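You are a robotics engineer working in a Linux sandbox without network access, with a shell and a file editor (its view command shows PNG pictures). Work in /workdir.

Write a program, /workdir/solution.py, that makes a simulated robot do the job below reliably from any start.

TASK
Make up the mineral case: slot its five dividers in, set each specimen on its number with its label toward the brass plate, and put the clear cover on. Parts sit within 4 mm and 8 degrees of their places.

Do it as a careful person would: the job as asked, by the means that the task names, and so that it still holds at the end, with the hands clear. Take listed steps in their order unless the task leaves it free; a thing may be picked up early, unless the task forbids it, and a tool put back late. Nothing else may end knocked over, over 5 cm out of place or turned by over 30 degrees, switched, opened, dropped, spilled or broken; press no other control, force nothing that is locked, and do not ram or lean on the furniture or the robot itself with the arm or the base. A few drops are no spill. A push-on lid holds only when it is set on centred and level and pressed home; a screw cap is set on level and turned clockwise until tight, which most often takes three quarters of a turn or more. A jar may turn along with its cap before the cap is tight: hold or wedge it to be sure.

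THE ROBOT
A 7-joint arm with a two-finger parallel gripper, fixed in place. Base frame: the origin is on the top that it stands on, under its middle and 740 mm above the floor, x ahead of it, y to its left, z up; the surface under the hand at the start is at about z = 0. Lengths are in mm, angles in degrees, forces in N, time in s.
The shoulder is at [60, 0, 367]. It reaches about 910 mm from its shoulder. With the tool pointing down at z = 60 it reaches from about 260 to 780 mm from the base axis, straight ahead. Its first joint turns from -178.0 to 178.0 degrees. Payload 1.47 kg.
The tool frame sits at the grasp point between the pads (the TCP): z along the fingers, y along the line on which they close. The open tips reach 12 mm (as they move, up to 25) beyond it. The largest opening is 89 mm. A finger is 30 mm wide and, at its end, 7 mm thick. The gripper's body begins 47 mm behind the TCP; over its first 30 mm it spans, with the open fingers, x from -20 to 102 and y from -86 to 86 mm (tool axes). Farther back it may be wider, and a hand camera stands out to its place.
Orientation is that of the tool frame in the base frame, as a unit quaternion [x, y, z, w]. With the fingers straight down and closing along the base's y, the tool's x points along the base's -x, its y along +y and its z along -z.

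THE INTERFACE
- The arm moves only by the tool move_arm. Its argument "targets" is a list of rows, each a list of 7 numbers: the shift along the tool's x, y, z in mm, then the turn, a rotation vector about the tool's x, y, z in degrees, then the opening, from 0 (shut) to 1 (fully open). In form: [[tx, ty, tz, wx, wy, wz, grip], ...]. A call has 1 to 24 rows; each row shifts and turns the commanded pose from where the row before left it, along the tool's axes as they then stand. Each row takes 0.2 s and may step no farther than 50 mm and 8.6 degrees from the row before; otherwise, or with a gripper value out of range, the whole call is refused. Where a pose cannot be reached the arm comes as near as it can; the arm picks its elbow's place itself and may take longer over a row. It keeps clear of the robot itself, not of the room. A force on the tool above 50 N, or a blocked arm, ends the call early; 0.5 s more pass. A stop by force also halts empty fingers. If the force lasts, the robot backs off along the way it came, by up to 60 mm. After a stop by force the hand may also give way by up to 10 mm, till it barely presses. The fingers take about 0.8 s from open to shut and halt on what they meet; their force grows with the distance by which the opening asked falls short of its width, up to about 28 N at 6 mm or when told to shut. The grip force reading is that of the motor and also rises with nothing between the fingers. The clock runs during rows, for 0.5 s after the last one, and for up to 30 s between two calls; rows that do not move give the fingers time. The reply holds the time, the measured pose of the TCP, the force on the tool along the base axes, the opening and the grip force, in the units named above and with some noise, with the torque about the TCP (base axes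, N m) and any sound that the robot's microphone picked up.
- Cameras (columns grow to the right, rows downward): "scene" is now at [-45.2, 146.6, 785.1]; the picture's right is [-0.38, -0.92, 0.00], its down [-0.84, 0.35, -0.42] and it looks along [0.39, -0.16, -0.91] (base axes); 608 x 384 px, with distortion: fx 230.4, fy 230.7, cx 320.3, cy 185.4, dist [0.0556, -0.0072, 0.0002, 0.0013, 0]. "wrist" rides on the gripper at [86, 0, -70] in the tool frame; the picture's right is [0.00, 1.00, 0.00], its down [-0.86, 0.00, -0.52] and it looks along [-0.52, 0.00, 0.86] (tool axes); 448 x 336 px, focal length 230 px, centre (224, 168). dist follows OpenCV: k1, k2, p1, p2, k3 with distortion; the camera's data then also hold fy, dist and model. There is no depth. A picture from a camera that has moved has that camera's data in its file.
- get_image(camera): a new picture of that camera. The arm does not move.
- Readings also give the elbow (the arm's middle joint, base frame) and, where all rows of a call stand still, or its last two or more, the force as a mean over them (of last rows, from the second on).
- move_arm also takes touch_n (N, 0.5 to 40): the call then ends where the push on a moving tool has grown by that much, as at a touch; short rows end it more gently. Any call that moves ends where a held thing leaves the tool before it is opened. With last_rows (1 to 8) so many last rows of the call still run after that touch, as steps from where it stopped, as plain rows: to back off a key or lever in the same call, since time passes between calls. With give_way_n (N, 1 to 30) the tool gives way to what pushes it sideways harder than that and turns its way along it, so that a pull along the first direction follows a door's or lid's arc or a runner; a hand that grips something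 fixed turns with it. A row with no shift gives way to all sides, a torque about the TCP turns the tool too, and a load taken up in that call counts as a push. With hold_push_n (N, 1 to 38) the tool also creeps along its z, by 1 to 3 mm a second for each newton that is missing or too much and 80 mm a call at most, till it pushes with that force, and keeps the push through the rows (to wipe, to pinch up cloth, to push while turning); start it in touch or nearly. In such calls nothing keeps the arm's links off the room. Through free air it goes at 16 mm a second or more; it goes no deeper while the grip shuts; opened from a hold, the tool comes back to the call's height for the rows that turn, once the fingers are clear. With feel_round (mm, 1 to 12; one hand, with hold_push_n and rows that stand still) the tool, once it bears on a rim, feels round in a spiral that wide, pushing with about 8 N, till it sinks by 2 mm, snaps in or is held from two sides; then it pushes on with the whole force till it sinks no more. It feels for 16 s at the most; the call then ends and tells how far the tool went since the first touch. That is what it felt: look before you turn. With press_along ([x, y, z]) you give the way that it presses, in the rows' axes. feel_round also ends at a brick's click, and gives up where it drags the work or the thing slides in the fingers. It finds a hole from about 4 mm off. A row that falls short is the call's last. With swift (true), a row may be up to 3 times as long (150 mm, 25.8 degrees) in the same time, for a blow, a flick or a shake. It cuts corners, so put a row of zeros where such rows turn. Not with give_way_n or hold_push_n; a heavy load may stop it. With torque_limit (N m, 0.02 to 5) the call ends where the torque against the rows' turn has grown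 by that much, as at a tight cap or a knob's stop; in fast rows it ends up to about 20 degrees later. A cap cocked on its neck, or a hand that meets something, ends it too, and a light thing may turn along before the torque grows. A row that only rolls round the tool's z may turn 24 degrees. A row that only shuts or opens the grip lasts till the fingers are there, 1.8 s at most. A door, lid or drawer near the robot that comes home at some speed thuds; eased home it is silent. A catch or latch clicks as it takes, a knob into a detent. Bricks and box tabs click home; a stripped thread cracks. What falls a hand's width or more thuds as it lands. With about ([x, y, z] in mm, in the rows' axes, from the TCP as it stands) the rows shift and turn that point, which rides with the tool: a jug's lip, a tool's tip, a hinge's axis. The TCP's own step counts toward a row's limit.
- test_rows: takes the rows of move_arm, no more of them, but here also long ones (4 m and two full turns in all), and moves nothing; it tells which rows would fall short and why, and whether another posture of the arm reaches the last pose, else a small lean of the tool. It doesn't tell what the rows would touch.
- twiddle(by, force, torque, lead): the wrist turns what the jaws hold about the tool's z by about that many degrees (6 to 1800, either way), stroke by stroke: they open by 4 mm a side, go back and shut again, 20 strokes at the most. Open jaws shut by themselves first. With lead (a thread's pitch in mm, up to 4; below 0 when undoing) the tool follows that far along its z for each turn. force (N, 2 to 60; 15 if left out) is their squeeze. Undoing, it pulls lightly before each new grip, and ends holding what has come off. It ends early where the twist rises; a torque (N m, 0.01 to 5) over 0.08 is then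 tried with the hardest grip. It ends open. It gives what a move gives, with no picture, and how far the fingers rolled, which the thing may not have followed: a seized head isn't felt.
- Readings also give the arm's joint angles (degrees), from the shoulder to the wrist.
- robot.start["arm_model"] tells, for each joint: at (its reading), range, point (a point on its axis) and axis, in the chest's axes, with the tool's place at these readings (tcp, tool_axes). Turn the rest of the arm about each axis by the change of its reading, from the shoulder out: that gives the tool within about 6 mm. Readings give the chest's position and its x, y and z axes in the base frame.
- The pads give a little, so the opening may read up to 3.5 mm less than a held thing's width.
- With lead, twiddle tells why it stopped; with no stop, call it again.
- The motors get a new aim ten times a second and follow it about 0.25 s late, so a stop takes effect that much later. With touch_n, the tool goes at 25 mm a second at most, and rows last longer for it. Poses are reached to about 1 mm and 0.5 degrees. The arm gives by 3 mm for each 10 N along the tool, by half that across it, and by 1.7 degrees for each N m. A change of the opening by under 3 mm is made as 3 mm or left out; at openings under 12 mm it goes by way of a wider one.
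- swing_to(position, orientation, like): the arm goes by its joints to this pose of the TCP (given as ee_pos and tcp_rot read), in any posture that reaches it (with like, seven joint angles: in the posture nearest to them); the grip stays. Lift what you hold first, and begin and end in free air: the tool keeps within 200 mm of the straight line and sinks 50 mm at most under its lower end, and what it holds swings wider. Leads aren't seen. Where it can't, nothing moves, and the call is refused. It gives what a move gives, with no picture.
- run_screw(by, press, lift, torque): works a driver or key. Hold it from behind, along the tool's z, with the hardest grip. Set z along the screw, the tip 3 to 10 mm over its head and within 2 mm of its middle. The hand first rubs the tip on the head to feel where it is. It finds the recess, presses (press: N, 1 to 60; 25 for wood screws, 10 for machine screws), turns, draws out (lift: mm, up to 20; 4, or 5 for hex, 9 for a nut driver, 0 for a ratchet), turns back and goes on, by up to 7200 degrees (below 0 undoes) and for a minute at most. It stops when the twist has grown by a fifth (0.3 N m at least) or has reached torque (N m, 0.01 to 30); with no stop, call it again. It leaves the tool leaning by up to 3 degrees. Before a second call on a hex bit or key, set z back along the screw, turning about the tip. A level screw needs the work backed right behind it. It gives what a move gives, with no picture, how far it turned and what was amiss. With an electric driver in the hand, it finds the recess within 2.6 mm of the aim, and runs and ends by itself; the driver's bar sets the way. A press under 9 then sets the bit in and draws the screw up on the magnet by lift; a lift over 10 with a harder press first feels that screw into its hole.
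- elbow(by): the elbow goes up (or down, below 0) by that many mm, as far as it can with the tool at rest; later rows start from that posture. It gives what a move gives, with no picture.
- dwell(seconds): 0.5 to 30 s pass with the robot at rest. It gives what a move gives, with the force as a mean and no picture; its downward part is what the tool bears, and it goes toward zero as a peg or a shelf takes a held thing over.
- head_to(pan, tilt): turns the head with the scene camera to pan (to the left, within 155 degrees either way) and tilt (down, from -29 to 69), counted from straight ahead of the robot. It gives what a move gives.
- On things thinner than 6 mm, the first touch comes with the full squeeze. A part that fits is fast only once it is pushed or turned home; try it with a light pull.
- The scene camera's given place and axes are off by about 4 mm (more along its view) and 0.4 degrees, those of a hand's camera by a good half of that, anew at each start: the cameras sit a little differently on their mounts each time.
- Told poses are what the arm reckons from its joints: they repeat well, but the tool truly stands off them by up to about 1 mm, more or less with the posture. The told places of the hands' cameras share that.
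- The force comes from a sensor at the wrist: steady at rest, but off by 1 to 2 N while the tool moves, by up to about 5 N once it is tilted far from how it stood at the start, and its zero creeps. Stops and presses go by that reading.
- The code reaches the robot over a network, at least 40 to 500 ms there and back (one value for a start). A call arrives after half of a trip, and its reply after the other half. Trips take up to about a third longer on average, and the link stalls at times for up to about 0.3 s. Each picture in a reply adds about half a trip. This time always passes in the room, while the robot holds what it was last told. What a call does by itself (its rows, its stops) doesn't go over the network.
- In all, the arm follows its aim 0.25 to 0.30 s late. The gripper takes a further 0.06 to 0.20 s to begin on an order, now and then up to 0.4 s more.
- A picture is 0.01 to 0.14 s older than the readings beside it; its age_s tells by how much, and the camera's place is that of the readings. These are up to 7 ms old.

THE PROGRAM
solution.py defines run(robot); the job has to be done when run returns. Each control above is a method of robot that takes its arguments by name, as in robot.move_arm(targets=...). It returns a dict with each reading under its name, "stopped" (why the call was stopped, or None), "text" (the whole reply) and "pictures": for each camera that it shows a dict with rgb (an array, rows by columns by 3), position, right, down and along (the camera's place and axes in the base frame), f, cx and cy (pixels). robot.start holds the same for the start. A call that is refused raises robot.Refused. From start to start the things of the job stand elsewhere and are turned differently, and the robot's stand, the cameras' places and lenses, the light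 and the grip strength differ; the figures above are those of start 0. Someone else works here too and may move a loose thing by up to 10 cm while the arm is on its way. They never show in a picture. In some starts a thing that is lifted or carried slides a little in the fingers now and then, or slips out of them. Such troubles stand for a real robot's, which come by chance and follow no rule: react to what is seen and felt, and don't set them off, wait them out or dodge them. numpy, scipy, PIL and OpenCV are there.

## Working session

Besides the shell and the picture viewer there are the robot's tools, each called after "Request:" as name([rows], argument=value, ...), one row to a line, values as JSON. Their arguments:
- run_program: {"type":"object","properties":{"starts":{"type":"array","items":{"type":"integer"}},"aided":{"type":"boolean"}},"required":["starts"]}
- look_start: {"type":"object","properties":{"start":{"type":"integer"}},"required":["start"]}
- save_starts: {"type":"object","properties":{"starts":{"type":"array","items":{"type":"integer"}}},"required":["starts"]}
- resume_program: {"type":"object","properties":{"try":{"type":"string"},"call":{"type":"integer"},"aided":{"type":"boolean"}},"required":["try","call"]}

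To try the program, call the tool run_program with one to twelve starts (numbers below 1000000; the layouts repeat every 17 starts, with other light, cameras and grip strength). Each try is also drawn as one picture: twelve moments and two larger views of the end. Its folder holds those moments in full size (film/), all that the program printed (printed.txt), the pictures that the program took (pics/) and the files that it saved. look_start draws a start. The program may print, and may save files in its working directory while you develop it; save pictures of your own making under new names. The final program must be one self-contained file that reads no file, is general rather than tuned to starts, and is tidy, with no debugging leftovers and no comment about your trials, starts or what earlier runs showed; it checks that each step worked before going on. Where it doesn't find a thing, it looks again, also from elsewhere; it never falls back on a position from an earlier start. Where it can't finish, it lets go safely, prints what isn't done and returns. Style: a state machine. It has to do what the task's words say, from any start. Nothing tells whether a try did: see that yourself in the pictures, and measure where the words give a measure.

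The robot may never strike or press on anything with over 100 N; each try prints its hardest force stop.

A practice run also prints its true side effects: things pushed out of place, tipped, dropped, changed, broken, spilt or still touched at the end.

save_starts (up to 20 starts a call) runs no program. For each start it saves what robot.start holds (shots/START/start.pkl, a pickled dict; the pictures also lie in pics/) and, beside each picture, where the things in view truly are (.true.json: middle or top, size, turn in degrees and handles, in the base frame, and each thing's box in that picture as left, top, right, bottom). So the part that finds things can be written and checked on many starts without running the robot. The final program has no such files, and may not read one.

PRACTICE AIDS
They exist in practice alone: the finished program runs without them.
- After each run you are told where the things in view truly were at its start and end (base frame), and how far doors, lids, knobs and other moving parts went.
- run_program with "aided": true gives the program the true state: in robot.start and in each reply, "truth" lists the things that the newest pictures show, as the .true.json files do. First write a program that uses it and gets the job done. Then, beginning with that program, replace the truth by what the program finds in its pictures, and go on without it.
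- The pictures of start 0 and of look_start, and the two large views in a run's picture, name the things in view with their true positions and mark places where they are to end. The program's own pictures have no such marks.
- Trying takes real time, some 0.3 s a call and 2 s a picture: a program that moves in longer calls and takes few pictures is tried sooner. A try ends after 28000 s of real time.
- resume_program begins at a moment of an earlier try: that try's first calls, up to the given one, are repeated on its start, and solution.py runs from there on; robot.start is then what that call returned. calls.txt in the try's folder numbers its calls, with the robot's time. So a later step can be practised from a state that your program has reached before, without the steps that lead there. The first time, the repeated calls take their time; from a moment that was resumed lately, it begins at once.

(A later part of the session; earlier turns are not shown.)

```bash
cd /workdir && sed -n 1,480p solution.py
```

```text
"""Makes up the mineral case: the five dividers, then the ten specimens, then the cover.

Things are found by fitting models of their edges to the hand camera's pictures, and specimens are told apart by
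their labels. Job, at the end of the file, is the state machine. Lengths are in millimetres, angles in degrees,
and poses are 4 x 4 matrices in the robot's base frame.
"""
from functools import lru_cache

import cv2
import numpy as np
from scipy import ndimage
from scipy.optimize import least_squares
from scipy.sparse.csgraph import dijkstra
from scipy.spatial.distance import cdist
from scipy.spatial.transform import Rotation

# ---------------------------------------------------------------- geometry

UP = np.array([0.0, 0, 1])


def rot(axis, angle):
    """Rotation matrices about a coordinate axis (0, 1, 2) for angles of any shape."""
    a = np.radians(np.asarray(angle, float))
    i, j = (axis + 1) % 3, (axis + 2) % 3
    m = np.zeros(a.shape + (3, 3))
    m[..., axis, axis] = 1
    m[..., i, i] = m[..., j, j] = np.cos(a)
    m[..., j, i] = np.sin(a)
    m[..., i, j] = -np.sin(a)
    return m


def pose(R=np.eye(3), p=(0, 0, 0)):
    T = np.eye(4)
    T[:3, :3], T[:3, 3] = R, p
    return T


def upright(x, y, z, yaw=0.0):
    return pose(rot(2, yaw), (x, y, z))


def inv(T):
    return np.linalg.inv(T)


def apply(T, points):
    return np.asarray(points, float) @ T[:3, :3].T + T[:3, 3]


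def shifted(T, offset):
    """The pose moved along the base axes."""
    return pose(T[:3, :3], T[:3, 3] + offset)


def raised(T, height):
    return shifted(T, (0, 0, height))


def from_vector(v):
    """The pose for a shift and a rotation vector."""
    return pose(cv2.Rodrigues(np.radians(np.asarray(v[3:6], float)))[0], v[:3])


def turn_of(T):
    return Rotation.from_matrix(T[:3, :3]).as_rotvec(degrees=True)


def between(A, B, share):
    """The pose at this share of the straight way from A to B."""
    step = inv(A) @ B
    return A @ from_vector(share * np.r_[step[:3, 3], turn_of(step)])


def yaw_of(T):
    return np.degrees(np.arctan2(T[1, 0] - T[0, 1], T[0, 0] + T[1, 1]))


def heading_of(T):
    """The direction of a pose's x, however it is rolled."""
    return np.degrees(np.arctan2(T[1, 0], T[0, 0]))


def closing_yaw(tool):
    """The turn of a tool's closing line from the base's y."""
    return np.degrees(np.arctan2(-tool[0, 1], tool[1, 1]))


def tilt_of(T):
    return np.degrees(np.arccos(np.clip(T[2, 2], -1, 1)))


def apart(A, B):
    """Level distance between two poses."""
    return np.linalg.norm(A[:2, 3] - B[:2, 3])


def lies_at(T, place):
    """Whether a pose is at a place, as nearly as can be seen."""
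    off = inv(place) @ T
    return apart(T, place) < 3.5 and abs(off[2, 3]) < 2.8 and tilt_of(off) < 5 and abs(yaw_of(off)) < 7


def wrap(angle, period=360):
    return (np.asarray(angle) + period / 2) % period - period / 2


def unit(v):
    return v / np.linalg.norm(v, axis=-1, keepdims=True)


def tool_down(yaw, lean=0.0):
    """Fingers down, closing along the turned y; a lean tips them towards the camera's side."""
    return rot(2, yaw) @ np.diag([-1.0, 1, -1]) @ rot(1, lean)


# ---------------------------------------------------------------- the arm

SHOULDER = np.array([60.0, 0, 367])
JOINT_AXES = (2, 1, 2, 1, 2, 1, 2)
LINKS = np.array([[0, 0, 0], [0, 0, 293], [52.5, 0, 0], [-77.5, 0, 342.5], [0, 0, 0], [-76, 0, 97], [0, 0, 149.8]])
# The joints' ranges, less the postures that reach round the camera's pole or lean far back.
LIMITS = np.array([[-175, 135], [-76, 118], [-175, 175], [-3, 181], [-175, 175], [-95, 178], [-175, 175]], float)
EASY_POSTURE = np.array([10, 0, 125, 0, 45])      # of the second to the sixth joint
FLANGE_TO_TOOL = np.diag([-1.0, -1, 1])
FULL_OPENING = 89.0
CAMERA_IN_TOOL = pose(np.array([[0, -0.8565, -0.5162], [1, 0, 0], [0, -0.5162, 0.8565]]), (86, 0, -70))


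def link_frames(q):
    """Axes and origins of the seven joints and of the tool, for rows of joint angles."""
    q = np.atleast_2d(q)
    R, p = np.tile(np.eye(3), (len(q), 1, 1)), np.tile(SHOULDER, (len(q), 1))
    axes, origins = [], []
    for k in range(7):
        R = R @ rot(JOINT_AXES[k], q[:, k])
        axes.append(R)
        origins.append(p)
        p = p + R @ LINKS[k]
    return np.stack(axes + [R @ FLANGE_TO_TOOL], 1), np.stack(origins + [p], 1)


def tool_pose(q):
    R, p = link_frames(q)
    return pose(R[0, 7], p[0, 7])


def bulges(a, b):
    """Whether the tool strays far from the straight line while the joints go straight between two postures."""
    p = link_frames(np.linspace(a, b, 25))[1][:, 7]
    astray = np.linalg.norm(p - np.linspace(p[0], p[-1], len(p)), axis=1).max()
    return astray > 150 or p[:, 2].min() < min(p[0, 2], p[-1, 2]) - 15


def postures(T, step=3.0):
    """All postures that reach a tool pose, sampled over the last joint's angle."""
    q7 = np.arange(-171, 171.1, step)
    R6 = T[:3, :3] @ FLANGE_TO_TOOL @ rot(2, -q7)
    reach = T[:3, 3] - R6 @ (LINKS[5] + LINKS[6]) - SHOULDER
    upper, fore = LINKS[1] + LINKS[2], LINKS[3]
    bend = ((reach ** 2).sum(1) - upper @ upper - fore @ fore) / (2 * np.linalg.norm(upper) * np.linalg.norm(fore))
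    q4 = np.degrees(np.arccos(np.clip(bend, -1, 1)) + np.arctan2(upper[0], upper[2]) - np.arctan2(fore[0], fore[2]))
    reach4 = rot(1, -q4) @ upper + fore
    reach6 = np.einsum('nji,nj->ni', R6, reach)
    sin5 = -reach6[:, 1] / reach4[:, 0]
    ok = (np.abs(bend) < 1) & (np.abs(sin5) < 1)
    q7, R6, q4, reach4, reach6, sin5 = (v[ok] for v in (q7, R6, q4, reach4, reach6, sin5))
    found = []
    for q5 in (np.degrees(np.arcsin(sin5)), wrap(180 - np.degrees(np.arcsin(sin5)))):
        q6 = wrap(np.degrees(np.arctan2(reach4[:, 0] * np.cos(np.radians(q5)), reach4[:, 2])
                             - np.arctan2(reach6[:, 0], reach6[:, 2])))
        R3 = R6 @ rot(1, -q6) @ rot(2, -q5) @ rot(1, -q4)
        q1 = np.degrees(np.arctan2(R3[:, 1, 2], R3[:, 0, 2]))
        q2 = np.degrees(np.arccos(np.clip(R3[:, 2, 2], -1, 1)))
        q3 = np.degrees(np.arctan2(R3[:, 2, 1], -R3[:, 2, 0]))
        found.append(np.stack([q1, q2, q3, q4, q5, q6, q7], 1))
        found.append(np.stack([wrap(q1 + 180), -q2, wrap(q3 + 180), q4, q5, q6, q7], 1))
    q = np.concatenate(found)
    return q[((q > LIMITS[:, 0] + 3) & (q < LIMITS[:, 1] - 3)).all(1)]


def follow(q, T):
    """The postures nearest to the rows of q that reach T, and which of them do."""
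    q = np.array(np.atleast_2d(q), float)
    for _ in range(12):
        R, p = link_frames(q)
        turn = Rotation.from_matrix(T[:3, :3] @ R[:, 7].transpose(0, 2, 1)).as_rotvec()
        error = np.hstack([(T[:3, 3] - p[:, 7]) / 300, turn])
        size = np.linalg.norm(error, axis=1, keepdims=True)
        if size.max() < 2e-4:
            break
        axes = np.stack([R[:, k, :, JOINT_AXES[k]] for k in range(7)], 1)
        J = np.concatenate([np.cross(axes, p[:, 7:] - p[:, :7]) / 300, axes], 2)
        error *= np.minimum(1, 0.25 / (size + 1e-9))
        q += np.degrees(J @ np.linalg.solve(J.transpose(0, 2, 1) @ J + 1e-3 * np.eye(6), error[..., None]))[..., 0]
    return q, size[:, 0] < 2e-3


def strain(q):
    """How awkward postures are: near a joint's end, stretched out, or with the elbow off to a side."""
    room = np.minimum(q - LIMITS[:, 0], LIMITS[:, 1] - q)
    cost = (np.maximum(0, 14 - room) ** 2).sum(1) / 40 + np.maximum(0, 55 - q[:, 3]) ** 2 / 150
    cost += np.maximum(0, q[:, 3] - 162) / 8 + np.maximum(0, -q[:, 5] - 10) / 10
    return cost + (q[:, 2] / 60) ** 2 + (q[:, 4] / 70) ** 2 + np.maximum(0, -q[:, 1] - 25) / 10


def tip_reach(gap):
    """How far the fingertips stand beyond the TCP at an opening."""
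    return float(np.interp(gap, (0, 18, 30, 45, 67, 89), (24.2, 25, 24.8, 23.4, 19.2, 12)))


@lru_cache(None)
def hand_spheres(gap):
    """The hand as rows of x, y, z, radius in the tool frame."""
    half, tip = gap / 2, tip_reach(gap)
    finger = [(x, half + y, tip - 2, 2) for x in np.linspace(-13, 13, 7) for y in (2, 5)]
    finger += [(x, half + 3.5, tip - 8.5, 3.5) for x in (-11.5, -4, 4, 11.5)]
    finger += [(x, half + 7, tip - back, 7) for x in (-8, 8) for back in (19, 31, 43)]
    finger += [(0, half + 9, tip - 54, 14), (0, min(half + 40, 72), tip - 68, 12), (0, 26, -74, 30), (0, 20, -110, 36)]
    finger = np.array(finger, float)
    rest = [(0, 0, -155, 40), (-38, 0, -106, 24), (97, 0, -84, 24), (60, 0, -110, 14)]
    return np.vstack([finger, finger * (1, -1, 1, 1), rest])


# Rows of link, x, y, z, radius; those from ARM_NEAR_HAND on can meet the robot's own column.
ARM_SPHERES = np.array([
    (1, 0, 0, 130, 58), (1, 0, 0, 220, 58), (3, 0, 35, 0, 60), (3, 0, -35, 0, 60), (3, -65, 0, 80, 58),
    (3, -77, 0, 165, 52), (4, 0, 35, -90, 46), (4, 0, -35, -90, 46), (5, 0, 40, 0, 45), (5, 0, -40, 0, 45),
    (5, 0, 0, 0, 45), (5, -76, 0, 0, 46), (5, -76, 0, 50, 44)], float)
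ARM_NEAR_HAND = 5
# A point of the wrist (link 4), a point of the shoulder's housing (link 1) and how far apart they must stay.
WRIST_TO_SHOULDER = (((-16, -4, -22), (14, 90, -21), 126), ((-9, -26, 16), (31, -20, -61), 117))


# ---------------------------------------------------------------- keeping clear of things

OWN_MARGIN = 17.0       # what the arm keeps from the robot's own stand
ROOM_MARGIN = 12.0      # ... and from the walls and the leaflet
WALL_SIDE, WALL_BACK, BENCH_FRONT = 600.0, 378.0, -420.0    # from the middle of the mat
LEAFLET_FOOT, LEAFLET_SLOPE, LEAFLET_RATIO = 178.0, 61.5, 0.74
PEGS = [(x, y) for x in (-90, -30, 30, 90) for y in (65, 125)] + [(-100, 18), (100, 18)]    # the mat's divider stands


class Box:
    def __init__(self, T, low, high):
        low, high = np.asarray(low, float), np.asarray(high, float)
        self.T, self.half = T @ pose(p=(low + high) / 2), (high - low) / 2
        extent = np.abs(self.T[:3, :3]) @ self.half
        self.low, self.high = self.T[:3, 3] - extent, self.T[:3, 3] + extent

    def distance(self, points):
        d = np.abs((points - self.T[:3, 3]) @ self.T[:3, :3]) - self.half
        return np.linalg.norm(np.maximum(d, 0), axis=-1) + np.minimum(d.max(-1), 0)

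    def hides(self, eye, points):
        """Which points lie behind the box as seen from the eye."""
        back = inv(self.T)
        start = apply(back, eye)
        ray = apply(back, points) - start
        ray = np.where(np.abs(ray) < 1e-6, 1e-6, ray)
        a, b = (-self.half - start) / ray, (self.half - start) / ray
        enter, leave = np.minimum(a, b).max(-1), np.maximum(a, b).min(-1)
        return (enter < leave) & (enter < 1) & (leave > 0)


PLATE = Box(np.eye(4), (-135, -135, 70), (135, 195, 100))
COLUMN = Box(np.eye(4), (10, -55, 100), (110, 55, 420))


def post_distance(points, x, y, top, radius):
    above = np.maximum(points[..., 2] - top, 0)
    return np.sqrt((points[..., 0] - x) ** 2 + (points[..., 1] - y) ** 2 + above ** 2) - radius


def stand_distance(points):
    return np.minimum(PLATE.distance(points), post_distance(points, SHOULDER[0], 0, SHOULDER[2], 50))


def pole_distance(points):
    return post_distance(points, -100, 160, 850, 32)


class Room:
    """The bench with its walls and leaflet, and the loose things on it as lists of boxes by name.

    slack is extra room left to the walls and the leaflet while their places are known only roughly.
    snags are the boxes of the divider stands, and of anything that has been felt but not seen.
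    """

    def __init__(self, bench):
        self.bench, self.slack, self.things = bench, 60.0, {}
        self.snags = []
        self.set_leaflet(bench @ upright(0, LEAFLET_FOOT, 0), 420)

    @property
    def table(self):
        return self.bench[2, 3]

    def reset_snags(self):
        self.snags = [Box(self.bench @ upright(x, y, 0), (-9, -9, 0), (9, 9, 6)) for x, y in PEGS]

    def set_leaflet(self, foot, width):
        board = foot @ pose(rot(0, LEAFLET_SLOPE))
        self.leaflet = Box(board, (-width / 2, 0, -200), (width / 2, LEAFLET_RATIO * width, 0))

    def fixed_distance(self, points):
        local = apply(inv(self.bench), points)
        walls = np.minimum(WALL_SIDE - np.abs(local[..., 0]), WALL_BACK - local[..., 1])
        return np.minimum(walls, self.leaflet.distance(points)) - self.slack

    def on_bench(self, points, inset=0.0):
        """Which points lie over the open top of the bench."""
        level = np.concatenate([points[..., :2], np.full(points.shape[:-1] + (1,), self.table + 5)], -1)
        return ((self.fixed_distance(level) + self.slack > inset) & (np.hypot(points[..., 0], points[..., 1]) > 115)
                & (apply(inv(self.bench), points)[..., 1] > BENCH_FRONT + inset))

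    def things_distance(self, points, ignore=()):
        """Distance to the nearest loose thing or the table, exact up to 40 mm."""
        nearest = points[..., 2] - self.table
        low = nearest < 125
        close = points[low]
        if len(close):
            best, first, last = nearest[low], close.min(0) - 40, close.max(0) + 40
            for name, boxes in [('snags', self.snags), *self.things.items()]:
                for box in () if name in ignore else boxes:
                    if (box.low < last).all() and (box.high > first).all():
                        best = np.minimum(best, box.distance(close))
            nearest[low] = best
        return nearest

    def solids(self, around, reach):
        """The boxes near a point that things fill entirely."""
        return [box for name, boxes in self.things.items() if name != 'unknown'
                for box in (boxes if name == 'case' else boxes[:1]) if box.distance(around) < reach]

    def clearances(self, R, p, gap, margin, ignore=(), load=None):
        """Room to spare round the hand and its load at tool poses: to fixed things, and over margin to loose ones."""
        spheres = hand_spheres(round(gap * 2) / 2)
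        points = np.einsum('nij,mj->nmi', R, spheres[:, :3]) + p[:, None]
        own = np.minimum(stand_distance(points), pole_distance(points)) - OWN_MARGIN
        fixed = (np.minimum(own, self.fixed_distance(points) - ROOM_MARGIN) - spheres[:, 3]).min(1)
        loose = (self.things_distance(points, ignore) - spheres[:, 3]).min(1)
        if load is not None:
            points = np.einsum('nij,mj->nmi', R, load) + p[:, None]
            nearest = np.minimum(stand_distance(points), self.fixed_distance(points)).min(1)
            fixed = np.minimum(fixed, nearest - min(margin, 3))
            loose = np.minimum(loose, self.things_distance(points, ignore).min(1))
        return fixed, loose - margin

    def hand_clearance(self, R, p, gap, margin, ignore=(), load=None):
        return np.minimum(*self.clearances(R, p, gap, margin, ignore, load))

    def clearance_at(self, T, gap, margin, ignore=(), load=None):
        return self.hand_clearance(T[None, :3, :3], T[None, :3, 3], gap, margin, ignore, load)[0]

    def arm_clearance(self, q):
        R, p = link_frames(q)
        link = ARM_SPHERES[:, 0].astype(int)
        points = np.einsum('nmij,mj->nmi', R[:, link], ARM_SPHERES[:, 1:4]) + p[:, link]
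        spare = np.minimum(self.fixed_distance(points) - ROOM_MARGIN, points[..., 2] - self.table - 72)
        spare = np.minimum(spare, pole_distance(points) - OWN_MARGIN)
        near = points[:, ARM_NEAR_HAND:]
        spare[:, ARM_NEAR_HAND:] = np.minimum(spare[:, ARM_NEAR_HAND:], stand_distance(near) - OWN_MARGIN)
        spare = (spare - ARM_SPHERES[:, 4]).min(1)
        for wrist, housing, least in WRIST_TO_SHOULDER:
            across = p[:, 4] + R[:, 4] @ wrist - p[:, 1] - R[:, 1] @ housing
            spare = np.minimum(spare, np.linalg.norm(across, axis=1) - least)
        return spare

    def hidden(self, eye, points):
        return PLATE.hides(eye, points) | COLUMN.hides(eye, points) | self.leaflet.hides(eye, points)

    def posture(self, poses, near=None):
        """The easiest posture for the first pose from which the others are reached too: (cost, angles) or None."""
        q = postures(poses[0])
        if not len(q):
            return None
        cost = strain(q) + (0 if near is None else np.abs(q - near).sum(1) / 250)
        best = np.argsort(cost)[:90]
        q, cost = q[best], cost[best]
        spare = self.arm_clearance(q)
        q, cost, spare = q[spare > 0], cost[spare > 0], spare[spare > 0]
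        if not len(q):
            return None
        now = q
        for T in poses[1:]:
            now, reached = follow(now, T)
            reached &= ((now > LIMITS[:, 0] + 2) & (now < LIMITS[:, 1] - 2)).all(1)
            spare = np.minimum(spare, np.where(reached, self.arm_clearance(now), -1))
            cost = np.maximum(cost, strain(now))
        cost = np.where(spare > 0, cost + np.maximum(0, 20 - spare) / 8, np.inf)
        best = np.argmin(cost)
        return (cost[best], q[best]) if np.isfinite(cost[best]) else None

    def leg_is_clear(self, a, b, gap, load, ups):
        """Whether the straight way in the joints between two postures is free and keeps a load upright.

        ups are the directions in the tool's axes that point up before and after the whole way. Only near the
        two ends may the arm be as close to things as it is there.
        """
        q = np.linspace(a, b, int(np.abs(b - a).max() / 2.0) + 3)
        R, p = (frames[:, 7] for frames in link_frames(q))
        if load is not None and cdist(R[:, 2], ups).min(1).max() > max(0.21, 0.8 * cdist(ups, ups).max()):
            return False
        travel = np.r_[0, np.cumsum(np.linalg.norm(np.diff(p, axis=0), axis=1))]

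        def enough(spare, wanted):
            leaving = min(spare[0], wanted) - 1.5 + travel / 8
            arriving = min(spare[-1], wanted) - 1.5 + (travel[-1] - travel) / 8
            return (spare >= np.minimum(np.minimum(leaving, arriving), wanted)).all()

        return enough(self.arm_clearance(q), 10) and all(map(enough, self.clearances(R, p, gap, 8, load=load), (11, 6)))

    def waypoints(self, start, goal, gap, load, spread, rng):
        """Free postures scattered by about spread millimetres along the way from start to goal."""
        A, B = tool_pose(start), tool_pose(goal)
        for share in np.clip(np.linspace(-0.3, 1.3, 28), 0, 1):
            q = start + share * (goal - start)
            q[1:6] += rng.random() * min(1, spread / 200) * (EASY_POSTURE - q[1:6])
            T = tool_pose(q)
            up = T[:3, :3] @ (A[2, :3] + share * (B[2, :3] - A[2, :3]))
            T[:3, :3] = Rotation.align_vectors([UP], [up])[0].as_matrix() @ T[:3, :3]
            place = T[:3, 3] + rng.random() * (A[:3, 3] + share * (B[:3, 3] - A[:3, 3]) - T[:3, 3])
            to_middle = apply(self.bench, (0, -40, 0))[:2] - place[:2]
            outward = unit(place[:2] - SHOULDER[:2]) * max(0, 340 - np.linalg.norm(place[:2] - SHOULDER[:2]))
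            pull = rng.random() * np.clip(outward + 0.5 * rng.random() * to_middle, -2 * spread, 2 * spread)
            T[:3, 3] = place + np.r_[pull + rng.normal(0, spread / 4, 2), rng.random() * spread]
            q, reached = follow(q + rng.normal(0, spread / 12, 7), T)
            if (reached[0] and (q > LIMITS[:, 0] + 3).all() and (q < LIMITS[:, 1] - 3).all()
                    and self.arm_clearance(q)[0] > 0 and self.clearance_at(T, gap, 8, load=load) > 6):
                yield q[0]

    def route(self, start, goal, gap, load=None, variant=0, spreads=(30, 60, 120, 200, 300, 300)):
        """Postures to pass on the way from start to goal, the goal included; None if no way is found."""
        A, B = tool_pose(start), tool_pose(goal)
        if self.clearance_at(B, gap, 0, load=load) < 0:
            return None
        rng, ups = np.random.default_rng(variant), np.array([A[2, :3], B[2, :3]])
        nodes, clear = [start, goal], {(0, 1): False} if variant else {}
        for spread in (0, *spreads):
            nodes += self.waypoints(start, goal, gap, load, spread, rng) if spread else []
            height = link_frames(nodes)[1][:, 7, 2] * (0.02 if load is None else 0.15)
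            costs = 25 + cdist(nodes, nodes) + height + height[:, None]
            for (i, j), free in clear.items():
                costs[i, j] = costs[j, i] = costs[i, j] * free
            for _ in range(250):
                way, following = [0], dijkstra(costs, indices=1, return_predecessors=True)[1]
                if following[0] < 0:
                    break
                while way[-1] != 1:
                    i, j = sorted((way[-1], following[way[-1]]))
                    if (i, j) not in clear:
                        clear[i, j] = self.leg_is_clear(nodes[i], nodes[j], gap, load, ups)
                    if not clear[i, j]:
                        costs[i, j] = costs[j, i] = 0
                        break
                    way.append(following[way[-1]])
                else:
                    return [nodes[k] for k in way[1:]]
        return None


# ---------------------------------------------------------------- pictures

# What the fingers hide in the hand camera's picture: boxes of x, y (from the pad's face) and z (from the tip).
FINGER_BOXES = (((-16, -1, -14), (16, 8, 1)), ((-16, -1, -50), (16, 15, -11)), ((-18, -9, -75), (18, 24, -45)),
                ((-12, 0, -85), (12, 55, -55)))


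def corners(low, high):
    return np.array([(x, y, z) for x in (low[0], high[0]) for y in (low[1], high[1]) for z in (low[2], high[2])], float)


class Picture:
    """A camera's picture with its pose; gap is the opening of the fingers in a hand camera's picture."""

    def __init__(self, data, mount=np.eye(4), gap=None):
        self.data, self.gap = data, gap
        right, along = unit(np.asarray(data['right'], float)), unit(np.asarray(data['along'], float))
```

Request:
run_program(starts=[228,229,230,231,232,233,234,235,236,237,238,239])

```text
start 228: the program ran to its end; ended at 1023 s after 646 calls; force stops 0; side effects: none; picture: runs/047_start228/film.png
truly, at the start (base frame, mm): mineral case middle [312.0, 36.0, 5.0], turned -145.0 degrees; short divider middle [513.0, -32.0, 5.0], turned -31.0 degrees; short divider middle [471.0, -96.0, 5.0], turned -41.0 degrees; short divider middle [361.0, -197.0, 5.0], turned -55.0 degrees; short divider middle [377.0, -144.0, 5.0], turned -67.0 degrees; long divider middle [489.0, 42.0, 5.0], turned -133.0 degrees; gypsum specimen middle [579.0, 36.0, 14.0], turned -103.0 degrees; fluorite specimen middle [461.0, 268.0, 13.0], turned -140.0 degrees; apatite specimen middle [637.0, 117.0, 14.0], turned -175.0 degrees; feldspar specimen middle [174.0, -110.0, 14.0], turned -13.0 degrees; quartz specimen middle [483.0, 355.0, 15.0], turned -28.0 degrees; topaz specimen middle [578.0, 269.0, 15.0], turned -74.0 degrees; corundum specimen middle [768.0, -73.0, 14.0], turned -115.0 degrees; diamond specimen middle [736.0, 161.0, 13.0], turned -24.0 degrees; case cover middle [226.0, -321.0, 29.0], turned -140.0 degrees; mineral leaflet middle [577.0, -254.0, 119.0], turned -139.0 degrees
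truly, at the end (base frame, mm): mineral case middle [312.0, 35.0, 5.0], turned -145.0 degrees; short divider middle [336.0, 44.0, 11.0], turned -54.0 degrees; short divider middle [296.0, 17.0, 11.0], turned -55.0 degrees; short divider middle [375.0, 72.0, 11.0], turned -54.0 degrees; short divider middle [258.0, -12.0, 11.0], turned -55.0 degrees; long divider middle [316.0, 30.0, 11.0], turned -145.0 degrees; talc specimen middle [409.0, 66.0, 20.0], turned -144.0 degrees; gypsum specimen middle [369.0, 39.0, 20.0], turned -144.0 degrees; calcite specimen middle [331.0, 11.0, 19.0], turned -145.0 degrees; fluorite specimen middle [290.0, -17.0, 19.0], turned -145.0 degrees; apatite specimen middle [253.0, -45.0, 20.0], turned -144.0 degrees; feldspar specimen middle [382.0, 105.0, 20.0], turned -145.0 degrees; quartz specimen middle [341.0, 77.0, 21.0], turned -145.0 degrees; topaz specimen middle [302.0, 49.0, 21.0], turned -145.0 degrees; corundum specimen middle [264.0, 22.0, 20.0], turned -144.0 degrees; diamond specimen middle [224.0, -7.0, 19.0], turned -145.0 degrees
Setback with specimen 10 (diamond): stopped in row 6: the held thing left the tool; the commanded pose is now the measured one
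Setback with specimen 4 (fluorite): it is gone
Setback with specimen 8 (topaz): the held thing left the tool; the commanded pose is now the measured one
Setback with specimen 7 (quartz): stopped in row 6: the held thing left the tool; the commanded pose is now the measured one
Setback with specimen 2 (gypsum): the held thing left the tool; the commanded pose is now the measured one
Setback with specimen 2 (gypsum): the held thing left the tool; the commanded pose is now the measured one
The case is made up.

start 229: the program ran to its end; ended at 966 s after 552 calls; force stops 0; side effects: none; picture: runs/047_start229/film.png
truly, at the start (base frame, mm): mineral case middle [284.0, -132.0, 0.0], turned -169.0 degrees; short divider middle [531.0, -247.0, 0.0], turned -52.0 degrees; short divider middle [415.0, -307.0, 0.0], turned -48.0 degrees; short divider middle [300.0, -350.0, 0.0], turned -113.0 degrees; short divider middle [250.0, -331.0, 0.0], turned -83.0 degrees; long divider middle [346.0, -236.0, 0.0], turned -172.0 degrees; talc specimen middle [81.0, -215.0, 9.0], turned -169.0 degrees; gypsum specimen middle [727.0, -63.0, 9.0], turned 168.0 degrees; calcite specimen middle [-177.0, -116.0, 8.0], turned -175.0 degrees; fluorite specimen middle [459.0, 72.0, 8.0], turned -150.0 degrees; apatite specimen middle [812.0, -191.0, 9.0], turned -156.0 degrees; feldspar specimen middle [21.0, -148.0, 9.0], turned 134.0 degrees; quartz specimen middle [661.0, -166.0, 10.0], turned 168.0 degrees; topaz specimen middle [607.0, -347.0, 10.0], turned 106.0 degrees; corundum specimen middle [657.0, 41.0, 9.0], turned 15.0 degrees; diamond specimen middle [482.0, -161.0, 7.0], turned 125.0 degrees
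truly, at the end (base frame, mm): mineral case middle [284.0, -132.0, 0.0], turned -169.0 degrees; short divider middle [356.0, -124.0, 6.0], turned -79.0 degrees; short divider middle [309.0, -133.0, 6.0], turned -79.0 degrees; short divider middle [261.0, -142.0, 6.0], turned -79.0 degrees; short divider middle [214.0, -151.0, 6.0], turned -79.0 degrees; long divider middle [285.0, -138.0, 6.0], turned -169.0 degrees; talc specimen middle [385.0, -144.0, 15.0], turned -169.0 degrees; gypsum specimen middle [336.0, -153.0, 15.0], turned -169.0 degrees; calcite specimen middle [289.0, -161.0, 14.0], turned -169.0 degrees; fluorite specimen middle [243.0, -169.0, 14.0], turned -170.0 degrees; apatite specimen middle [195.0, -179.0, 15.0], turned -169.0 degrees; feldspar specimen middle [375.0, -96.0, 15.0], turned -169.0 degrees; quartz specimen middle [328.0, -105.0, 16.0], turned -170.0 degrees; topaz specimen middle [280.0, -114.0, 16.0], turned -169.0 degrees; corundum specimen middle [235.0, -124.0, 15.0], turned -169.0 degrees; diamond specimen middle [187.0, -133.0, 13.0], turned -169.0 degrees
Setback with specimen 5 (apatite): the held thing left the tool; the commanded pose is now the measured one
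Setback with the cover: stopped in row 6: the held thing left the tool; the commanded pose is now the measured one
The case is made up.

start 230: the program ran to its end; ended at 664 s after 450 calls; force stops 0; side effects: none; picture: runs/047_start230/film.png
truly, at the start (base frame, mm): mineral case middle [369.0, -215.0, 6.0], turned 167.0 degrees; short divider middle [460.0, -452.0, 5.0], turned -116.0 degrees; short divider middle [411.0, -426.0, 5.0], turned -83.0 degrees; short divider middle [341.0, -443.0, 5.0], turned -107.0 degrees; short divider middle [295.0, -413.0, 5.0], turned -105.0 degrees; long divider middle [362.0, -346.0, 5.0], turned 172.0 degrees; talc specimen middle [169.0, -189.0, 15.0], turned -151.0 degrees; gypsum specimen middle [643.0, -457.0, 15.0], turned -70.0 degrees; calcite specimen middle [-1.0, -179.0, 13.0], turned -6.0 degrees; fluorite specimen middle [705.0, -181.0, 13.0], turned -6.0 degrees; apatite specimen middle [770.0, -321.0, 15.0], turned 175.0 degrees; feldspar specimen middle [82.0, -222.0, 15.0], turned -115.0 degrees; quartz specimen middle [617.0, -574.0, 16.0], turned -78.0 degrees; topaz specimen middle [610.0, -267.0, 15.0], turned 177.0 degrees; corundum specimen middle [573.0, -177.0, 14.0], turned -84.0 degrees; diamond specimen middle [609.0, -378.0, 13.0], turned -162.0 degrees
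truly, at the end (base frame, mm): mineral case middle [369.0, -215.0, 6.0], turned 167.0 degrees; short divider middle [438.0, -237.0, 11.0], turned -103.0 degrees; short divider middle [345.0, -216.0, 11.0], turned -103.0 degrees; short divider middle [391.0, -226.0, 11.0], turned -103.0 degrees; short divider middle [298.0, -205.0, 11.0], turned -103.0 degrees; long divider middle [368.0, -221.0, 11.0], turned 167.0 degrees; talc specimen middle [456.0, -266.0, 21.0], turned 169.0 degrees; gypsum specimen middle [409.0, -255.0, 21.0], turned 167.0 degrees; calcite specimen middle [363.0, -245.0, 19.0], turned 168.0 degrees; fluorite specimen middle [315.0, -234.0, 19.0], turned 167.0 degrees; apatite specimen middle [268.0, -223.0, 21.0], turned 167.0 degrees; feldspar specimen middle [467.0, -220.0, 21.0], turned 167.0 degrees; quartz specimen middle [420.0, -210.0, 22.0], turned 167.0 degrees; topaz specimen middle [373.0, -197.0, 21.0], turned 167.0 degrees; corundum specimen middle [327.0, -188.0, 20.0], turned 167.0 degrees; diamond specimen middle [279.0, -177.0, 19.0], turned 167.0 degrees
The case is made up.

start 231: the program ran to its end; ended at 1042 s after 570 calls; force stops 0; side effects: none; picture: runs/047_start231/film.png
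truly, at the start (base frame, mm): mineral case middle [334.0, 63.0, 4.0], turned -138.0 degrees; short divider middle [550.0, -34.0, 3.0], turned -43.0 degrees; short divider middle [510.0, -77.0, 3.0], turned -43.0 degrees; short divider middle [470.0, -122.0, 3.0], turned -43.0 degrees; short divider middle [430.0, -165.0, 3.0], turned -43.0 degrees; long divider middle [396.0, -41.0, 3.0], turned -131.0 degrees; talc specimen middle [247.0, -127.0, 12.0], turned 52.0 degrees; gypsum specimen middle [641.0, 266.0, 12.0], turned -129.0 degrees; fluorite specimen middle [449.0, 301.0, 11.0], turned 37.0 degrees; apatite specimen middle [548.0, 103.0, 12.0], turned 5.0 degrees; feldspar specimen middle [165.0, -46.0, 12.0], turned 133.0 degrees; quartz specimen middle [516.0, 369.0, 13.0], turned 146.0 degrees; topaz specimen middle [620.0, 37.0, 13.0], turned 19.0 degrees; corundum specimen middle [568.0, 192.0, 12.0], turned 136.0 degrees; diamond specimen middle [751.0, 192.0, 11.0], turned -157.0 degrees; case cover middle [269.0, -321.0, 27.0], turned -117.0 degrees
truly, at the end (base frame, mm): mineral case middle [334.0, 63.0, 4.0], turned -137.0 degrees; short divider middle [356.0, 75.0, 9.0], turned -47.0 degrees; short divider middle [321.0, 43.0, 9.0], turned -47.0 degrees; short divider middle [286.0, 11.0, 9.0], turned -47.0 degrees; short divider middle [391.0, 107.0, 9.0], turned -47.0 degrees; long divider middle [338.0, 60.0, 9.0], turned -137.0 degrees; talc specimen middle [424.0, 106.0, 18.0], turned -135.0 degrees; gypsum specimen middle [390.0, 74.0, 18.0], turned -137.0 degrees; calcite specimen middle [355.0, 42.0, 17.0], turned -137.0 degrees; fluorite specimen middle [320.0, 9.0, 17.0], turned -137.0 degrees; apatite specimen middle [284.0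, -22.0, 18.0], turned -138.0 degrees; feldspar specimen middle [392.0, 141.0, 18.0], turned -137.0 degrees; quartz specimen middle [357.0, 109.0, 19.0], turned -137.0 degrees; topaz specimen middle [321.0, 76.0, 19.0], turned -138.0 degrees; corundum specimen middle [287.0, 44.0, 18.0], turned -137.0 degrees; diamond specimen middle [252.0, 12.0, 17.0], turned -137.0 degrees
Setback with a short divider: stopped in row 6: the held thing left the tool; the commanded pose is now the measured one
Setback with specimen 5 (apatite): the held thing left the tool; the commanded pose is now the measured one
Setback with specimen 3 (calcite): stopped in row 5: the held thing left the tool; the commanded pose is now the measured one
The case is made up.

start 232: the program ran to its end; ended at 1007 s after 521 calls; force stops 0; side effects: none; picture: runs/047_start232/film.png
truly, at the start (base frame, mm): mineral case middle [168.0, 282.0, 6.0], turned -83.0 degrees; short divider middle [336.0, 391.0, 6.0], turned 8.0 degrees; short divider middle [350.0, 324.0, 6.0], turned 7.0 degrees; short divider middle [357.0, 284.0, 6.0], turned 9.0 degrees; short divider middle [352.0, 238.0, 6.0], turned 9.0 degrees; long divider middle [275.0, 302.0, 6.0], turned -81.0 degrees; talc specimen middle [292.0, 74.0, 15.0], turned 11.0 degrees; gypsum specimen middle [233.0, 678.0, 15.0], turned 93.0 degrees; calcite specimen middle [289.0, -92.0, 14.0], turned 85.0 degrees; fluorite specimen middle [162.0, 702.0, 14.0], turned -152.0 degrees; apatite specimen middle [-62.0, 478.0, 15.0], turned -159.0 degrees; feldspar specimen middle [387.0, 146.0, 15.0], turned -97.0 degrees; quartz specimen middle [236.0, 546.0, 16.0], turned -117.0 degrees; topaz specimen middle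 [384.0, 607.0, 16.0], turned -25.0 degrees; corundum specimen middle [-33.0, 380.0, 15.0], turned -156.0 degrees; diamond specimen middle [314.0, 447.0, 14.0], turned -84.0 degrees
truly, at the end (base frame, mm): mineral case middle [196.0, 282.0, 6.0], turned -83.0 degrees; short divider middle [193.0, 354.0, 12.0], turned 7.0 degrees; short divider middle [199.0, 307.0, 12.0], turned 7.0 degrees; short divider middle [205.0, 259.0, 12.0], turned 7.0 degrees; short divider middle [211.0, 212.0, 12.0], turned 7.0 degrees; long divider middle [202.0, 283.0, 12.0], turned -83.0 degrees; talc specimen middle [214.0, 382.0, 21.0], turned -83.0 degrees; gypsum specimen middle [220.0, 333.0, 21.0], turned -83.0 degrees; calcite specimen middle [226.0, 286.0, 20.0], turned -83.0 degrees; fluorite specimen middle [231.0, 238.0, 20.0], turned -83.0 degrees; apatite specimen middle [238.0, 190.0, 21.0], turned -83.0 degrees; feldspar specimen middle [167.0, 375.0, 21.0], turned -83.0 degrees; quartz specimen middle [173.0, 327.0, 22.0], turned -83.0 degrees; topaz specimen middle [178.0, 280.0, 22.0], turned -83.0 degrees; corundum specimen middle [184.0, 231.0, 21.0], turned -82.0 degrees; diamond specimen middle [190.0, 184.0, 20.0], turned -83.0 degrees
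Setback with specimen 10 (diamond): it has left the fingers
Setback with specimen 8 (topaz): stopped in row 6: the held thing left the tool; the commanded pose is now the measured one
The case is made up.

start 233: the program ran to its end; ended at 813 s after 581 calls; force stops 0; side effects: none; picture: runs/047_start233/film.png
truly, at the start (base frame, mm): mineral case middle [197.0, 220.0, 9.0], turned -82.0 degrees; short divider middle [389.0, 324.0, 8.0], turned 6.0 degrees; short divider middle [386.0, 283.0, 8.0], turned -3.0 degrees; short divider middle [401.0, 228.0, 8.0], turned 6.0 degrees; short divider middle [357.0, 112.0, 8.0], turned -12.0 degrees; long divider middle [302.0, 299.0, 8.0], turned -85.0 degrees; talc specimen middle [409.0, 56.0, 18.0], turned -49.0 degrees; gypsum specimen middle [139.0, 618.0, 18.0], turned 25.0 degrees; calcite specimen middle [324.0, 48.0, 16.0], turned 97.0 degrees; fluorite specimen middle [311.0, 693.0, 16.0], turned 60.0 degrees; apatite specimen middle [203.0, 428.0, 18.0], turned 46.0 degrees; feldspar specimen middle [182.0, -127.0, 18.0], turned -165.0 degrees; quartz specimen middle [41.0, 622.0, 19.0], turned -68.0 degrees; topaz specimen middle [402.0, 593.0, 18.0], turned -147.0 degrees; corundum specimen middle [370.0, 464.0, 17.0], turned -57.0 degrees; diamond specimen middle [288.0, 773.0, 16.0], turned 62.0 degrees
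truly, at the end (base frame, mm): mineral case middle [197.0, 220.0, 9.0], turned -82.0 degrees; short divider middle [192.0, 292.0, 14.0], turned 8.0 degrees; short divider middle [199.0, 245.0, 14.0], turned 8.0 degrees; short divider middle [213.0, 150.0, 14.0], turned 8.0 degrees; short divider middle [206.0, 197.0, 14.0], turned 9.0 degrees; long divider middle [203.0, 221.0, 14.0], turned -82.0 degrees; talc specimen middle [212.0, 320.0, 24.0], turned -82.0 degrees; gypsum specimen middle [220.0, 273.0, 24.0], turned -81.0 degrees; calcite specimen middle [227.0, 225.0, 22.0], turned -81.0 degrees; fluorite specimen middle [234.0, 177.0, 22.0], turned -81.0 degrees; apatite specimen middle [239.0, 130.0, 24.0], turned -81.0 degrees; feldspar specimen middle [165.0, 313.0, 24.0], turned -83.0 degrees; quartz specimen middle [173.0, 265.0, 25.0], turned -82.0 degrees; topaz specimen middle [178.0, 217.0, 24.0], turned -81.0 degrees; corundum specimen middle [186.0, 170.0, 23.0], turned -82.0 degrees; diamond specimen middle [194.0, 123.0, 22.0], turned -82.0 degrees
Setback with a short divider: the held thing left the tool; the commanded pose is now the measured one
Setback with specimen 8 (topaz): stopped in row 6: the held thing left the tool; the commanded pose is now the measured one
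Setback with specimen 10 (diamond): the held thing left the tool; the commanded pose is now the measured one
Setback with specimen 10 (diamond): the held thing left the tool; the commanded pose is now the measured one
Setback with specimen 2 (gypsum): the held thing left the tool; the commanded pose is now the measured one
The case is made up.

start 234: the program ran to its end; ended at 649 s after 426 calls; force stops 0; side effects: none; picture: runs/047_start234/film.png
truly, at the start (base frame, mm): mineral case middle [297.0, -159.0, 3.0], turned -53.0 degrees; short divider middle [322.0, 57.0, 2.0], turned 19.0 degrees; short divider middle [439.0, 42.0, 2.0], turned 65.0 degrees; short divider middle [470.0, -53.0, 2.0], turned 44.0 degrees; short divider middle [538.0, -171.0, 2.0], turned 30.0 degrees; long divider middle [396.0, -100.0, 2.0], turned -59.0 degrees; talc specimen middle [366.0, -346.0, 12.0], turned 21.0 degrees; gypsum specimen middle [305.0, 344.0, 12.0], turned 165.0 degrees; calcite specimen middle [545.0, -449.0, 10.0], turned 51.0 degrees; fluorite specimen middle [212.0, 256.0, 10.0], turned -94.0 degrees; apatite specimen middle [164.0, -9.0, 12.0], turned -69.0 degrees; feldspar specimen middle [427.0, -438.0, 12.0], turned 47.0 degrees; quartz specimen middle [406.0, 102.0, 13.0], turned -144.0 degrees; topaz specimen middle [332.0, 203.0, 12.0], turned 95.0 degrees; corundum specimen middle [456.0, 187.0, 11.0], turned 156.0 degrees; diamond specimen middle [136.0, 331.0, 10.0], turned -14.0 degrees
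truly, at the end (base frame, mm): mineral case middle [296.0, -158.0, 3.0], turned -53.0 degrees; short divider middle [258.0, -97.0, 8.0], turned 37.0 degrees; short divider middle [344.0, -213.0, 8.0], turned 37.0 degrees; short divider middle [287.0, -135.0, 8.0], turned 37.0 degrees; short divider middle [316.0, -174.0, 8.0], turned 37.0 degrees; long divider middle [301.0, -155.0, 8.0], turned -53.0 degrees; talc specimen middle [263.0, -64.0, 18.0], turned -54.0 degrees; gypsum specimen middle [292.0, -102.0, 18.0], turned -54.0 degrees; calcite specimen middle [321.0, -141.0, 16.0], turned -53.0 degrees; fluorite specimen middle [349.0, -179.0, 16.0], turned -54.0 degrees; apatite specimen middle [379.0, -217.0, 18.0], turned -53.0 degrees; feldspar specimen middle [225.0, -92.0, 18.0], turned -54.0 degrees; quartz specimen middle [254.0, -130.0, 19.0], turned -54.0 degrees; topaz specimen middle [282.0, -169.0, 18.0], turned -54.0 degrees; corundum specimen middle [310.0, -207.0, 17.0], turned -53.0 degrees; diamond specimen middle [341.0, -246.0, 16.0], turned -53.0 degrees
The case is made up.

start 235: the program ran to its end; ended at 686 s after 425 calls; force stops 0; side effects: none; picture: runs/047_start235/film.png
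truly, at the start (base frame, mm): mineral case middle [211.0, -139.0, 8.0], turned -122.0 degrees; short divider middle [349.0, -11.0, 7.0], turned -23.0 degrees; short divider middle [342.0, -244.0, 7.0], turned -37.0 degrees; short divider middle [356.0, -203.0, 7.0], turned -7.0 degrees; short divider middle [311.0, -300.0, 7.0], turned -27.0 degrees; long divider middle [277.0, -213.0, 7.0], turned -121.0 degrees; talc specimen middle [92.0, -389.0, 17.0], turned 12.0 degrees; gypsum specimen middle [584.0, 180.0, 17.0], turned -128.0 degrees; calcite specimen middle [-106.0, -389.0, 15.0], turned -95.0 degrees; fluorite specimen middle [356.0, 217.0, 15.0], turned -59.0 degrees; apatite specimen middle [450.0, 51.0, 17.0], turned 112.0 degrees; feldspar specimen middle [248.0, -381.0, 17.0], turned 101.0 degrees; quartz specimen middle [289.0, 75.0, 18.0], turned -129.0 degrees; topaz specimen middle [598.0, 4.0, 17.0], turned 4.0 degrees; corundum specimen middle [426.0, -123.0, 16.0], turned -131.0 degrees; diamond specimen middle [454.0, 195.0, 15.0], turned -57.0 degrees
truly, at the end (base frame, mm): mineral case middle [210.0, -139.0, 8.0], turned -122.0 degrees; short divider middle [229.0, -122.0, 13.0], turned -32.0 degrees; short divider middle [254.0, -82.0, 13.0], turned 148.0 degrees; short divider middle [203.0, -162.0, 13.0], turned -32.0 degrees; short divider middle [177.0, -203.0, 13.0], turned -32.0 degrees; long divider middle [216.0, -142.0, 13.0], turned -122.0 degrees; talc specimen middle [286.0, -75.0, 23.0], turned -122.0 degrees; gypsum specimen middle [261.0, -114.0, 23.0], turned -122.0 degrees; calcite specimen middle [237.0, -155.0, 21.0], turned -122.0 degrees; fluorite specimen middle [209.0, -195.0, 21.0], turned -122.0 degrees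; apatite specimen middle [185.0, -236.0, 23.0], turned -122.0 degrees; feldspar specimen middle [246.0, -49.0, 23.0], turned -122.0 degrees; quartz specimen middle [222.0, -90.0, 24.0], turned -122.0 degrees; topaz specimen middle [195.0, -130.0, 23.0], turned -122.0 degrees; corundum specimen middle [169.0, -170.0, 22.0], turned -122.0 degrees; diamond specimen middle [144.0, -211.0, 21.0], turned -120.0 degrees
The case is made up.

start 236: the program ran to its end; ended at 863 s after 473 calls; force stops 0; side effects: none; picture: runs/047_start236/film.png
truly, at the start (base frame, mm): mineral case middle [377.0, 165.0, 2.0], turned 161.0 degrees; short divider middle [559.0, -29.0, 2.0], turned -31.0 degrees; short divider middle [593.0, 32.0, 2.0], turned -18.0 degrees; short divider middle [507.0, -76.0, 2.0], turned -60.0 degrees; short divider middle [412.0, -173.0, 2.0], turned -56.0 degrees; long divider middle [442.0, -24.0, 2.0], turned -130.0 degrees; gypsum specimen middle [655.0, 262.0, 11.0], turned -37.0 degrees; calcite specimen middle [307.0, -158.0, 10.0], turned 123.0 degrees; fluorite specimen middle [292.0, -6.0, 10.0], turned -40.0 degrees; apatite specimen middle [621.0, 189.0, 11.0], turned 83.0 degrees; feldspar specimen middle [223.0, -67.0, 11.0], turned 5.0 degrees; quartz specimen middle [765.0, 335.0, 12.0], turned -33.0 degrees; topaz specimen middle [547.0, 268.0, 12.0], turned -163.0 degrees; corundum specimen middle [646.0, 68.0, 11.0], turned 142.0 degrees; diamond specimen middle [749.0, 185.0, 10.0], turned -89.0 degrees; case cover middle [319.0, -318.0, 26.0], turned 140.0 degrees
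truly, at the end (base frame, mm): mineral case middle [376.0, 165.0, 2.0], turned 162.0 degrees; short divider middle [351.0, 167.0, 8.0], turned 72.0 degrees; short divider middle [306.0, 182.0, 8.0], turned 72.0 degrees; short divider middle [397.0, 152.0, 8.0], turned -108.0 degrees; short divider middle [443.0, 137.0, 8.0], turned 72.0 degrees; long divider middle [374.0, 159.0, 8.0], turned -18.0 degrees; talc specimen middle [457.0, 106.0, 17.0], turned 162.0 degrees; gypsum specimen middle [412.0, 121.0, 17.0], turned 162.0 degrees; calcite specimen middle [367.0, 136.0, 16.0], turned 162.0 degrees; fluorite specimen middle [322.0, 151.0, 16.0], turned 162.0 degrees; apatite specimen middle [276.0, 166.0, 17.0], turned 162.0 degrees; feldspar specimen middle [473.0, 152.0, 17.0], turned 162.0 degrees; quartz specimen middle [427.0, 167.0, 18.0], turned 162.0 degrees; topaz specimen middle [382.0, 181.0, 18.0], turned 162.0 degrees; corundum specimen middle [336.0, 197.0, 17.0], turned 162.0 degrees; diamond specimen middle [290.0, 212.0, 16.0], turned 163.0 degrees
Setback with specimen 1 (talc): the held thing left the tool; the commanded pose is now the measured one
The case is made up.

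start 237: the program ran to its end; ended at 863 s after 534 calls; force stops 0; side effects: none; picture: runs/047_start237/film.png
truly, at the start (base frame, mm): mineral case middle [236.0, 275.0, 1.0], turned -88.0 degrees; short divider middle [450.0, 364.0, 1.0], turned -3.0 degrees; short divider middle [444.0, 282.0, 1.0], turned 4.0 degrees; short divider middle [434.0, 223.0, 1.0], turned 0.0 degrees; short divider middle [438.0, 184.0, 1.0], turned -3.0 degrees; long divider middle [351.0, 287.0, 1.0], turned -97.0 degrees; talc specimen middle [410.0, 126.0, 10.0], turned 131.0 degrees; gypsum specimen middle [289.0, 602.0, 10.0], turned -177.0 degrees; calcite specimen middle [127.0, -160.0, 9.0], turned -85.0 degrees; fluorite specimen middle [407.0, 548.0, 9.0], turned 91.0 degrees; apatite specimen middle [512.0, 515.0, 10.0], turned 56.0 degrees; feldspar specimen middle [290.0, 63.0, 10.0], turned 100.0 degrees; quartz specimen middle [439.0, 414.0, 11.0], turned 47.0 degrees; topaz specimen middle [490.0, 600.0, 11.0], turned -112.0 degrees; corundum specimen middle [313.0, 461.0, 10.0], turned 146.0 degrees; diamond specimen middle [226.0, 727.0, 9.0], turned 63.0 degrees
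truly, at the end (base frame, mm): mineral case middle [237.0, 273.0, 1.0], turned -87.0 degrees; short divider middle [242.0, 297.0, 7.0], turned 2.0 degrees; short divider middle [244.0, 249.0, 7.0], turned 3.0 degrees; short divider middle [246.0, 201.0, 7.0], turned 3.0 degrees; short divider middle [240.0, 345.0, 7.0], turned 3.0 degrees; long divider middle [243.0, 273.0, 7.0], turned -88.0 degrees; talc specimen middle [263.0, 370.0, 16.0], turned -87.0 degrees; gypsum specimen middle [265.0, 321.0, 16.0], turned -88.0 degrees; calcite specimen middle [267.0, 274.0, 15.0], turned -87.0 degrees; fluorite specimen middle [269.0, 225.0, 15.0], turned -87.0 degrees; apatite specimen middle [271.0, 179.0, 16.0], turned -87.0 degrees; feldspar specimen middle [214.0, 369.0, 16.0], turned -87.0 degrees; quartz specimen middle [218.0, 320.0, 17.0], turned -87.0 degrees; topaz specimen middle [218.0, 272.0, 17.0], turned -88.0 degrees; corundum specimen middle [220.0, 223.0, 16.0], turned -87.0 degrees; diamond specimen middle [224.0, 176.0, 15.0], turned -87.0 degrees
Setback with specimen 10 (diamond): the held thing left the tool; the commanded pose is now the measured one
Setback with specimen 3 (calcite): it is gone
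Setback with specimen 2 (gypsum): the held thing left the tool; the commanded pose is now the measured one
The case is made up.

start 238: the program ran to its end; ended at 854 s after 449 calls; force stops 0; side effects: none; picture: runs/047_start238/film.png
truly, at the start (base frame, mm): mineral case middle [224.0, 27.0, 9.0], turned -93.0 degrees; short divider middle [413.0, 95.0, 9.0], turned 0.0 degrees; short divider middle [408.0, 66.0, 9.0], turned -2.0 degrees; short divider middle [414.0, -2.0, 9.0], turned -8.0 degrees; short divider middle [406.0, -115.0, 9.0], turned -3.0 degrees; long divider middle [335.0, 5.0, 9.0], turned -90.0 degrees; gypsum specimen middle [320.0, 374.0, 18.0], turned 73.0 degrees; fluorite specimen middle [81.0, 297.0, 17.0], turned -156.0 degrees; apatite specimen middle [360.0, 178.0, 18.0], turned 149.0 degrees; feldspar specimen middle [385.0, -178.0, 18.0], turned 42.0 degrees; quartz specimen middle [168.0, 440.0, 19.0], turned -51.0 degrees; topaz specimen middle [296.0, 300.0, 19.0], turned -89.0 degrees; corundum specimen middle [402.0, 406.0, 18.0], turned 73.0 degrees; diamond specimen middle [493.0, 292.0, 17.0], turned -119.0 degrees; case cover middle [371.0, -326.0, 33.0], turned -2.0 degrees
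truly, at the end (base frame, mm): mineral case middle [224.0, 26.0, 9.0], turned -93.0 degrees; short divider middle [234.0, 98.0, 15.0], turned 177.0 degrees; short divider middle [231.0, 50.0, 15.0], turned -3.0 degrees; short divider middle [229.0, 2.0, 15.0], turned -3.0 degrees; short divider middle [227.0, -46.0, 15.0], turned -3.0 degrees; long divider middle [230.0, 26.0, 15.0], turned -93.0 degrees; talc specimen middle [260.0, 121.0, 24.0], turned -94.0 degrees; gypsum specimen middle [257.0, 74.0, 24.0], turned -93.0 degrees; calcite specimen middle [255.0, 25.0, 23.0], turned -93.0 degrees; fluorite specimen middle [252.0, -24.0, 23.0], turned -93.0 degrees; apatite specimen middle [248.0, -71.0, 24.0], turned -93.0 degrees; feldspar specimen middle [212.0, 123.0, 24.0], turned -93.0 degrees; quartz specimen middle [209.0, 75.0, 25.0], turned -93.0 degrees; topaz specimen middle [207.0, 27.0, 25.0], turned -92.0 degrees; corundum specimen middle [205.0, -21.0, 24.0], turned -93.0 degrees; diamond specimen middle [203.0, -69.0, 23.0], turned -93.0 degrees
The case is made up.

start 239: the program ran to its end; ended at 824 s after 539 calls; force stops 0; side effects: none; picture: runs/047_start239/film.png
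truly, at the start (base frame, mm): mineral case middle [257.0, -208.0, 2.0], turned -89.0 degrees; short divider middle [420.0, -83.0, 2.0], turned -15.0 degrees; short divider middle [432.0, -183.0, 2.0], turned 1.0 degrees; short divider middle [424.0, -261.0, 2.0], turned -2.0 degrees; short divider middle [435.0, -303.0, 2.0], turned 1.0 degrees; long divider middle [355.0, -215.0, 2.0], turned -89.0 degrees; talc specimen middle [168.0, -421.0, 11.0], turned -14.0 degrees; gypsum specimen middle [371.0, 131.0, 11.0], turned 92.0 degrees; calcite specimen middle [173.0, -570.0, 10.0], turned -110.0 degrees; fluorite specimen middle [341.0, 322.0, 10.0], turned 69.0 degrees; apatite specimen middle [200.0, 17.0, 11.0], turned 176.0 degrees; feldspar specimen middle [393.0, -376.0, 11.0], turned 83.0 degrees; quartz specimen middle [382.0, 25.0, 12.0], turned 62.0 degrees; topaz specimen middle [416.0, 238.0, 12.0], turned 140.0 degrees; corundum specimen middle [300.0, 1.0, 11.0], turned -78.0 degrees; diamond specimen middle [517.0, 71.0, 9.0], turned -5.0 degrees
truly, at the end (base frame, mm): mineral case middle [257.0, -208.0, 2.0], turned -89.0 degrees; short divider middle [262.0, -135.0, 8.0], turned -179.0 degrees; short divider middle [263.0, -184.0, 8.0], turned 1.0 degrees; short divider middle [264.0, -232.0, 8.0], turned 1.0 degrees; short divider middle [265.0, -280.0, 8.0], turned 1.0 degrees; long divider middle [263.0, -207.0, 8.0], turned -89.0 degrees; talc specimen middle [286.0, -112.0, 17.0], turned -89.0 degrees; gypsum specimen middle [286.0, -159.0, 17.0], turned -89.0 degrees; calcite specimen middle [288.0, -209.0, 16.0], turned -89.0 degrees; fluorite specimen middle [288.0, -255.0, 16.0], turned -89.0 degrees; apatite specimen middle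 [290.0, -303.0, 17.0], turned -89.0 degrees; feldspar specimen middle [237.0, -113.0, 17.0], turned -89.0 degrees; quartz specimen middle [239.0, -160.0, 18.0], turned -89.0 degrees; topaz specimen middle [238.0, -208.0, 18.0], turned -89.0 degrees; corundum specimen middle [240.0, -256.0, 17.0], turned -88.0 degrees; diamond specimen middle [242.0, -305.0, 15.0], turned -89.0 degrees
Setback with a short divider: stopped in row 5: the held thing left the tool; the commanded pose is now the measured one
Setback with specimen 6 (feldspar): it is not between the fingers
Setback with specimen 4 (fluorite): the held thing left the tool; the commanded pose is now the measured one
Setback with specimen 4 (fluorite): the held thing left the tool; the commanded pose is now the measured one
The case is made up.
```

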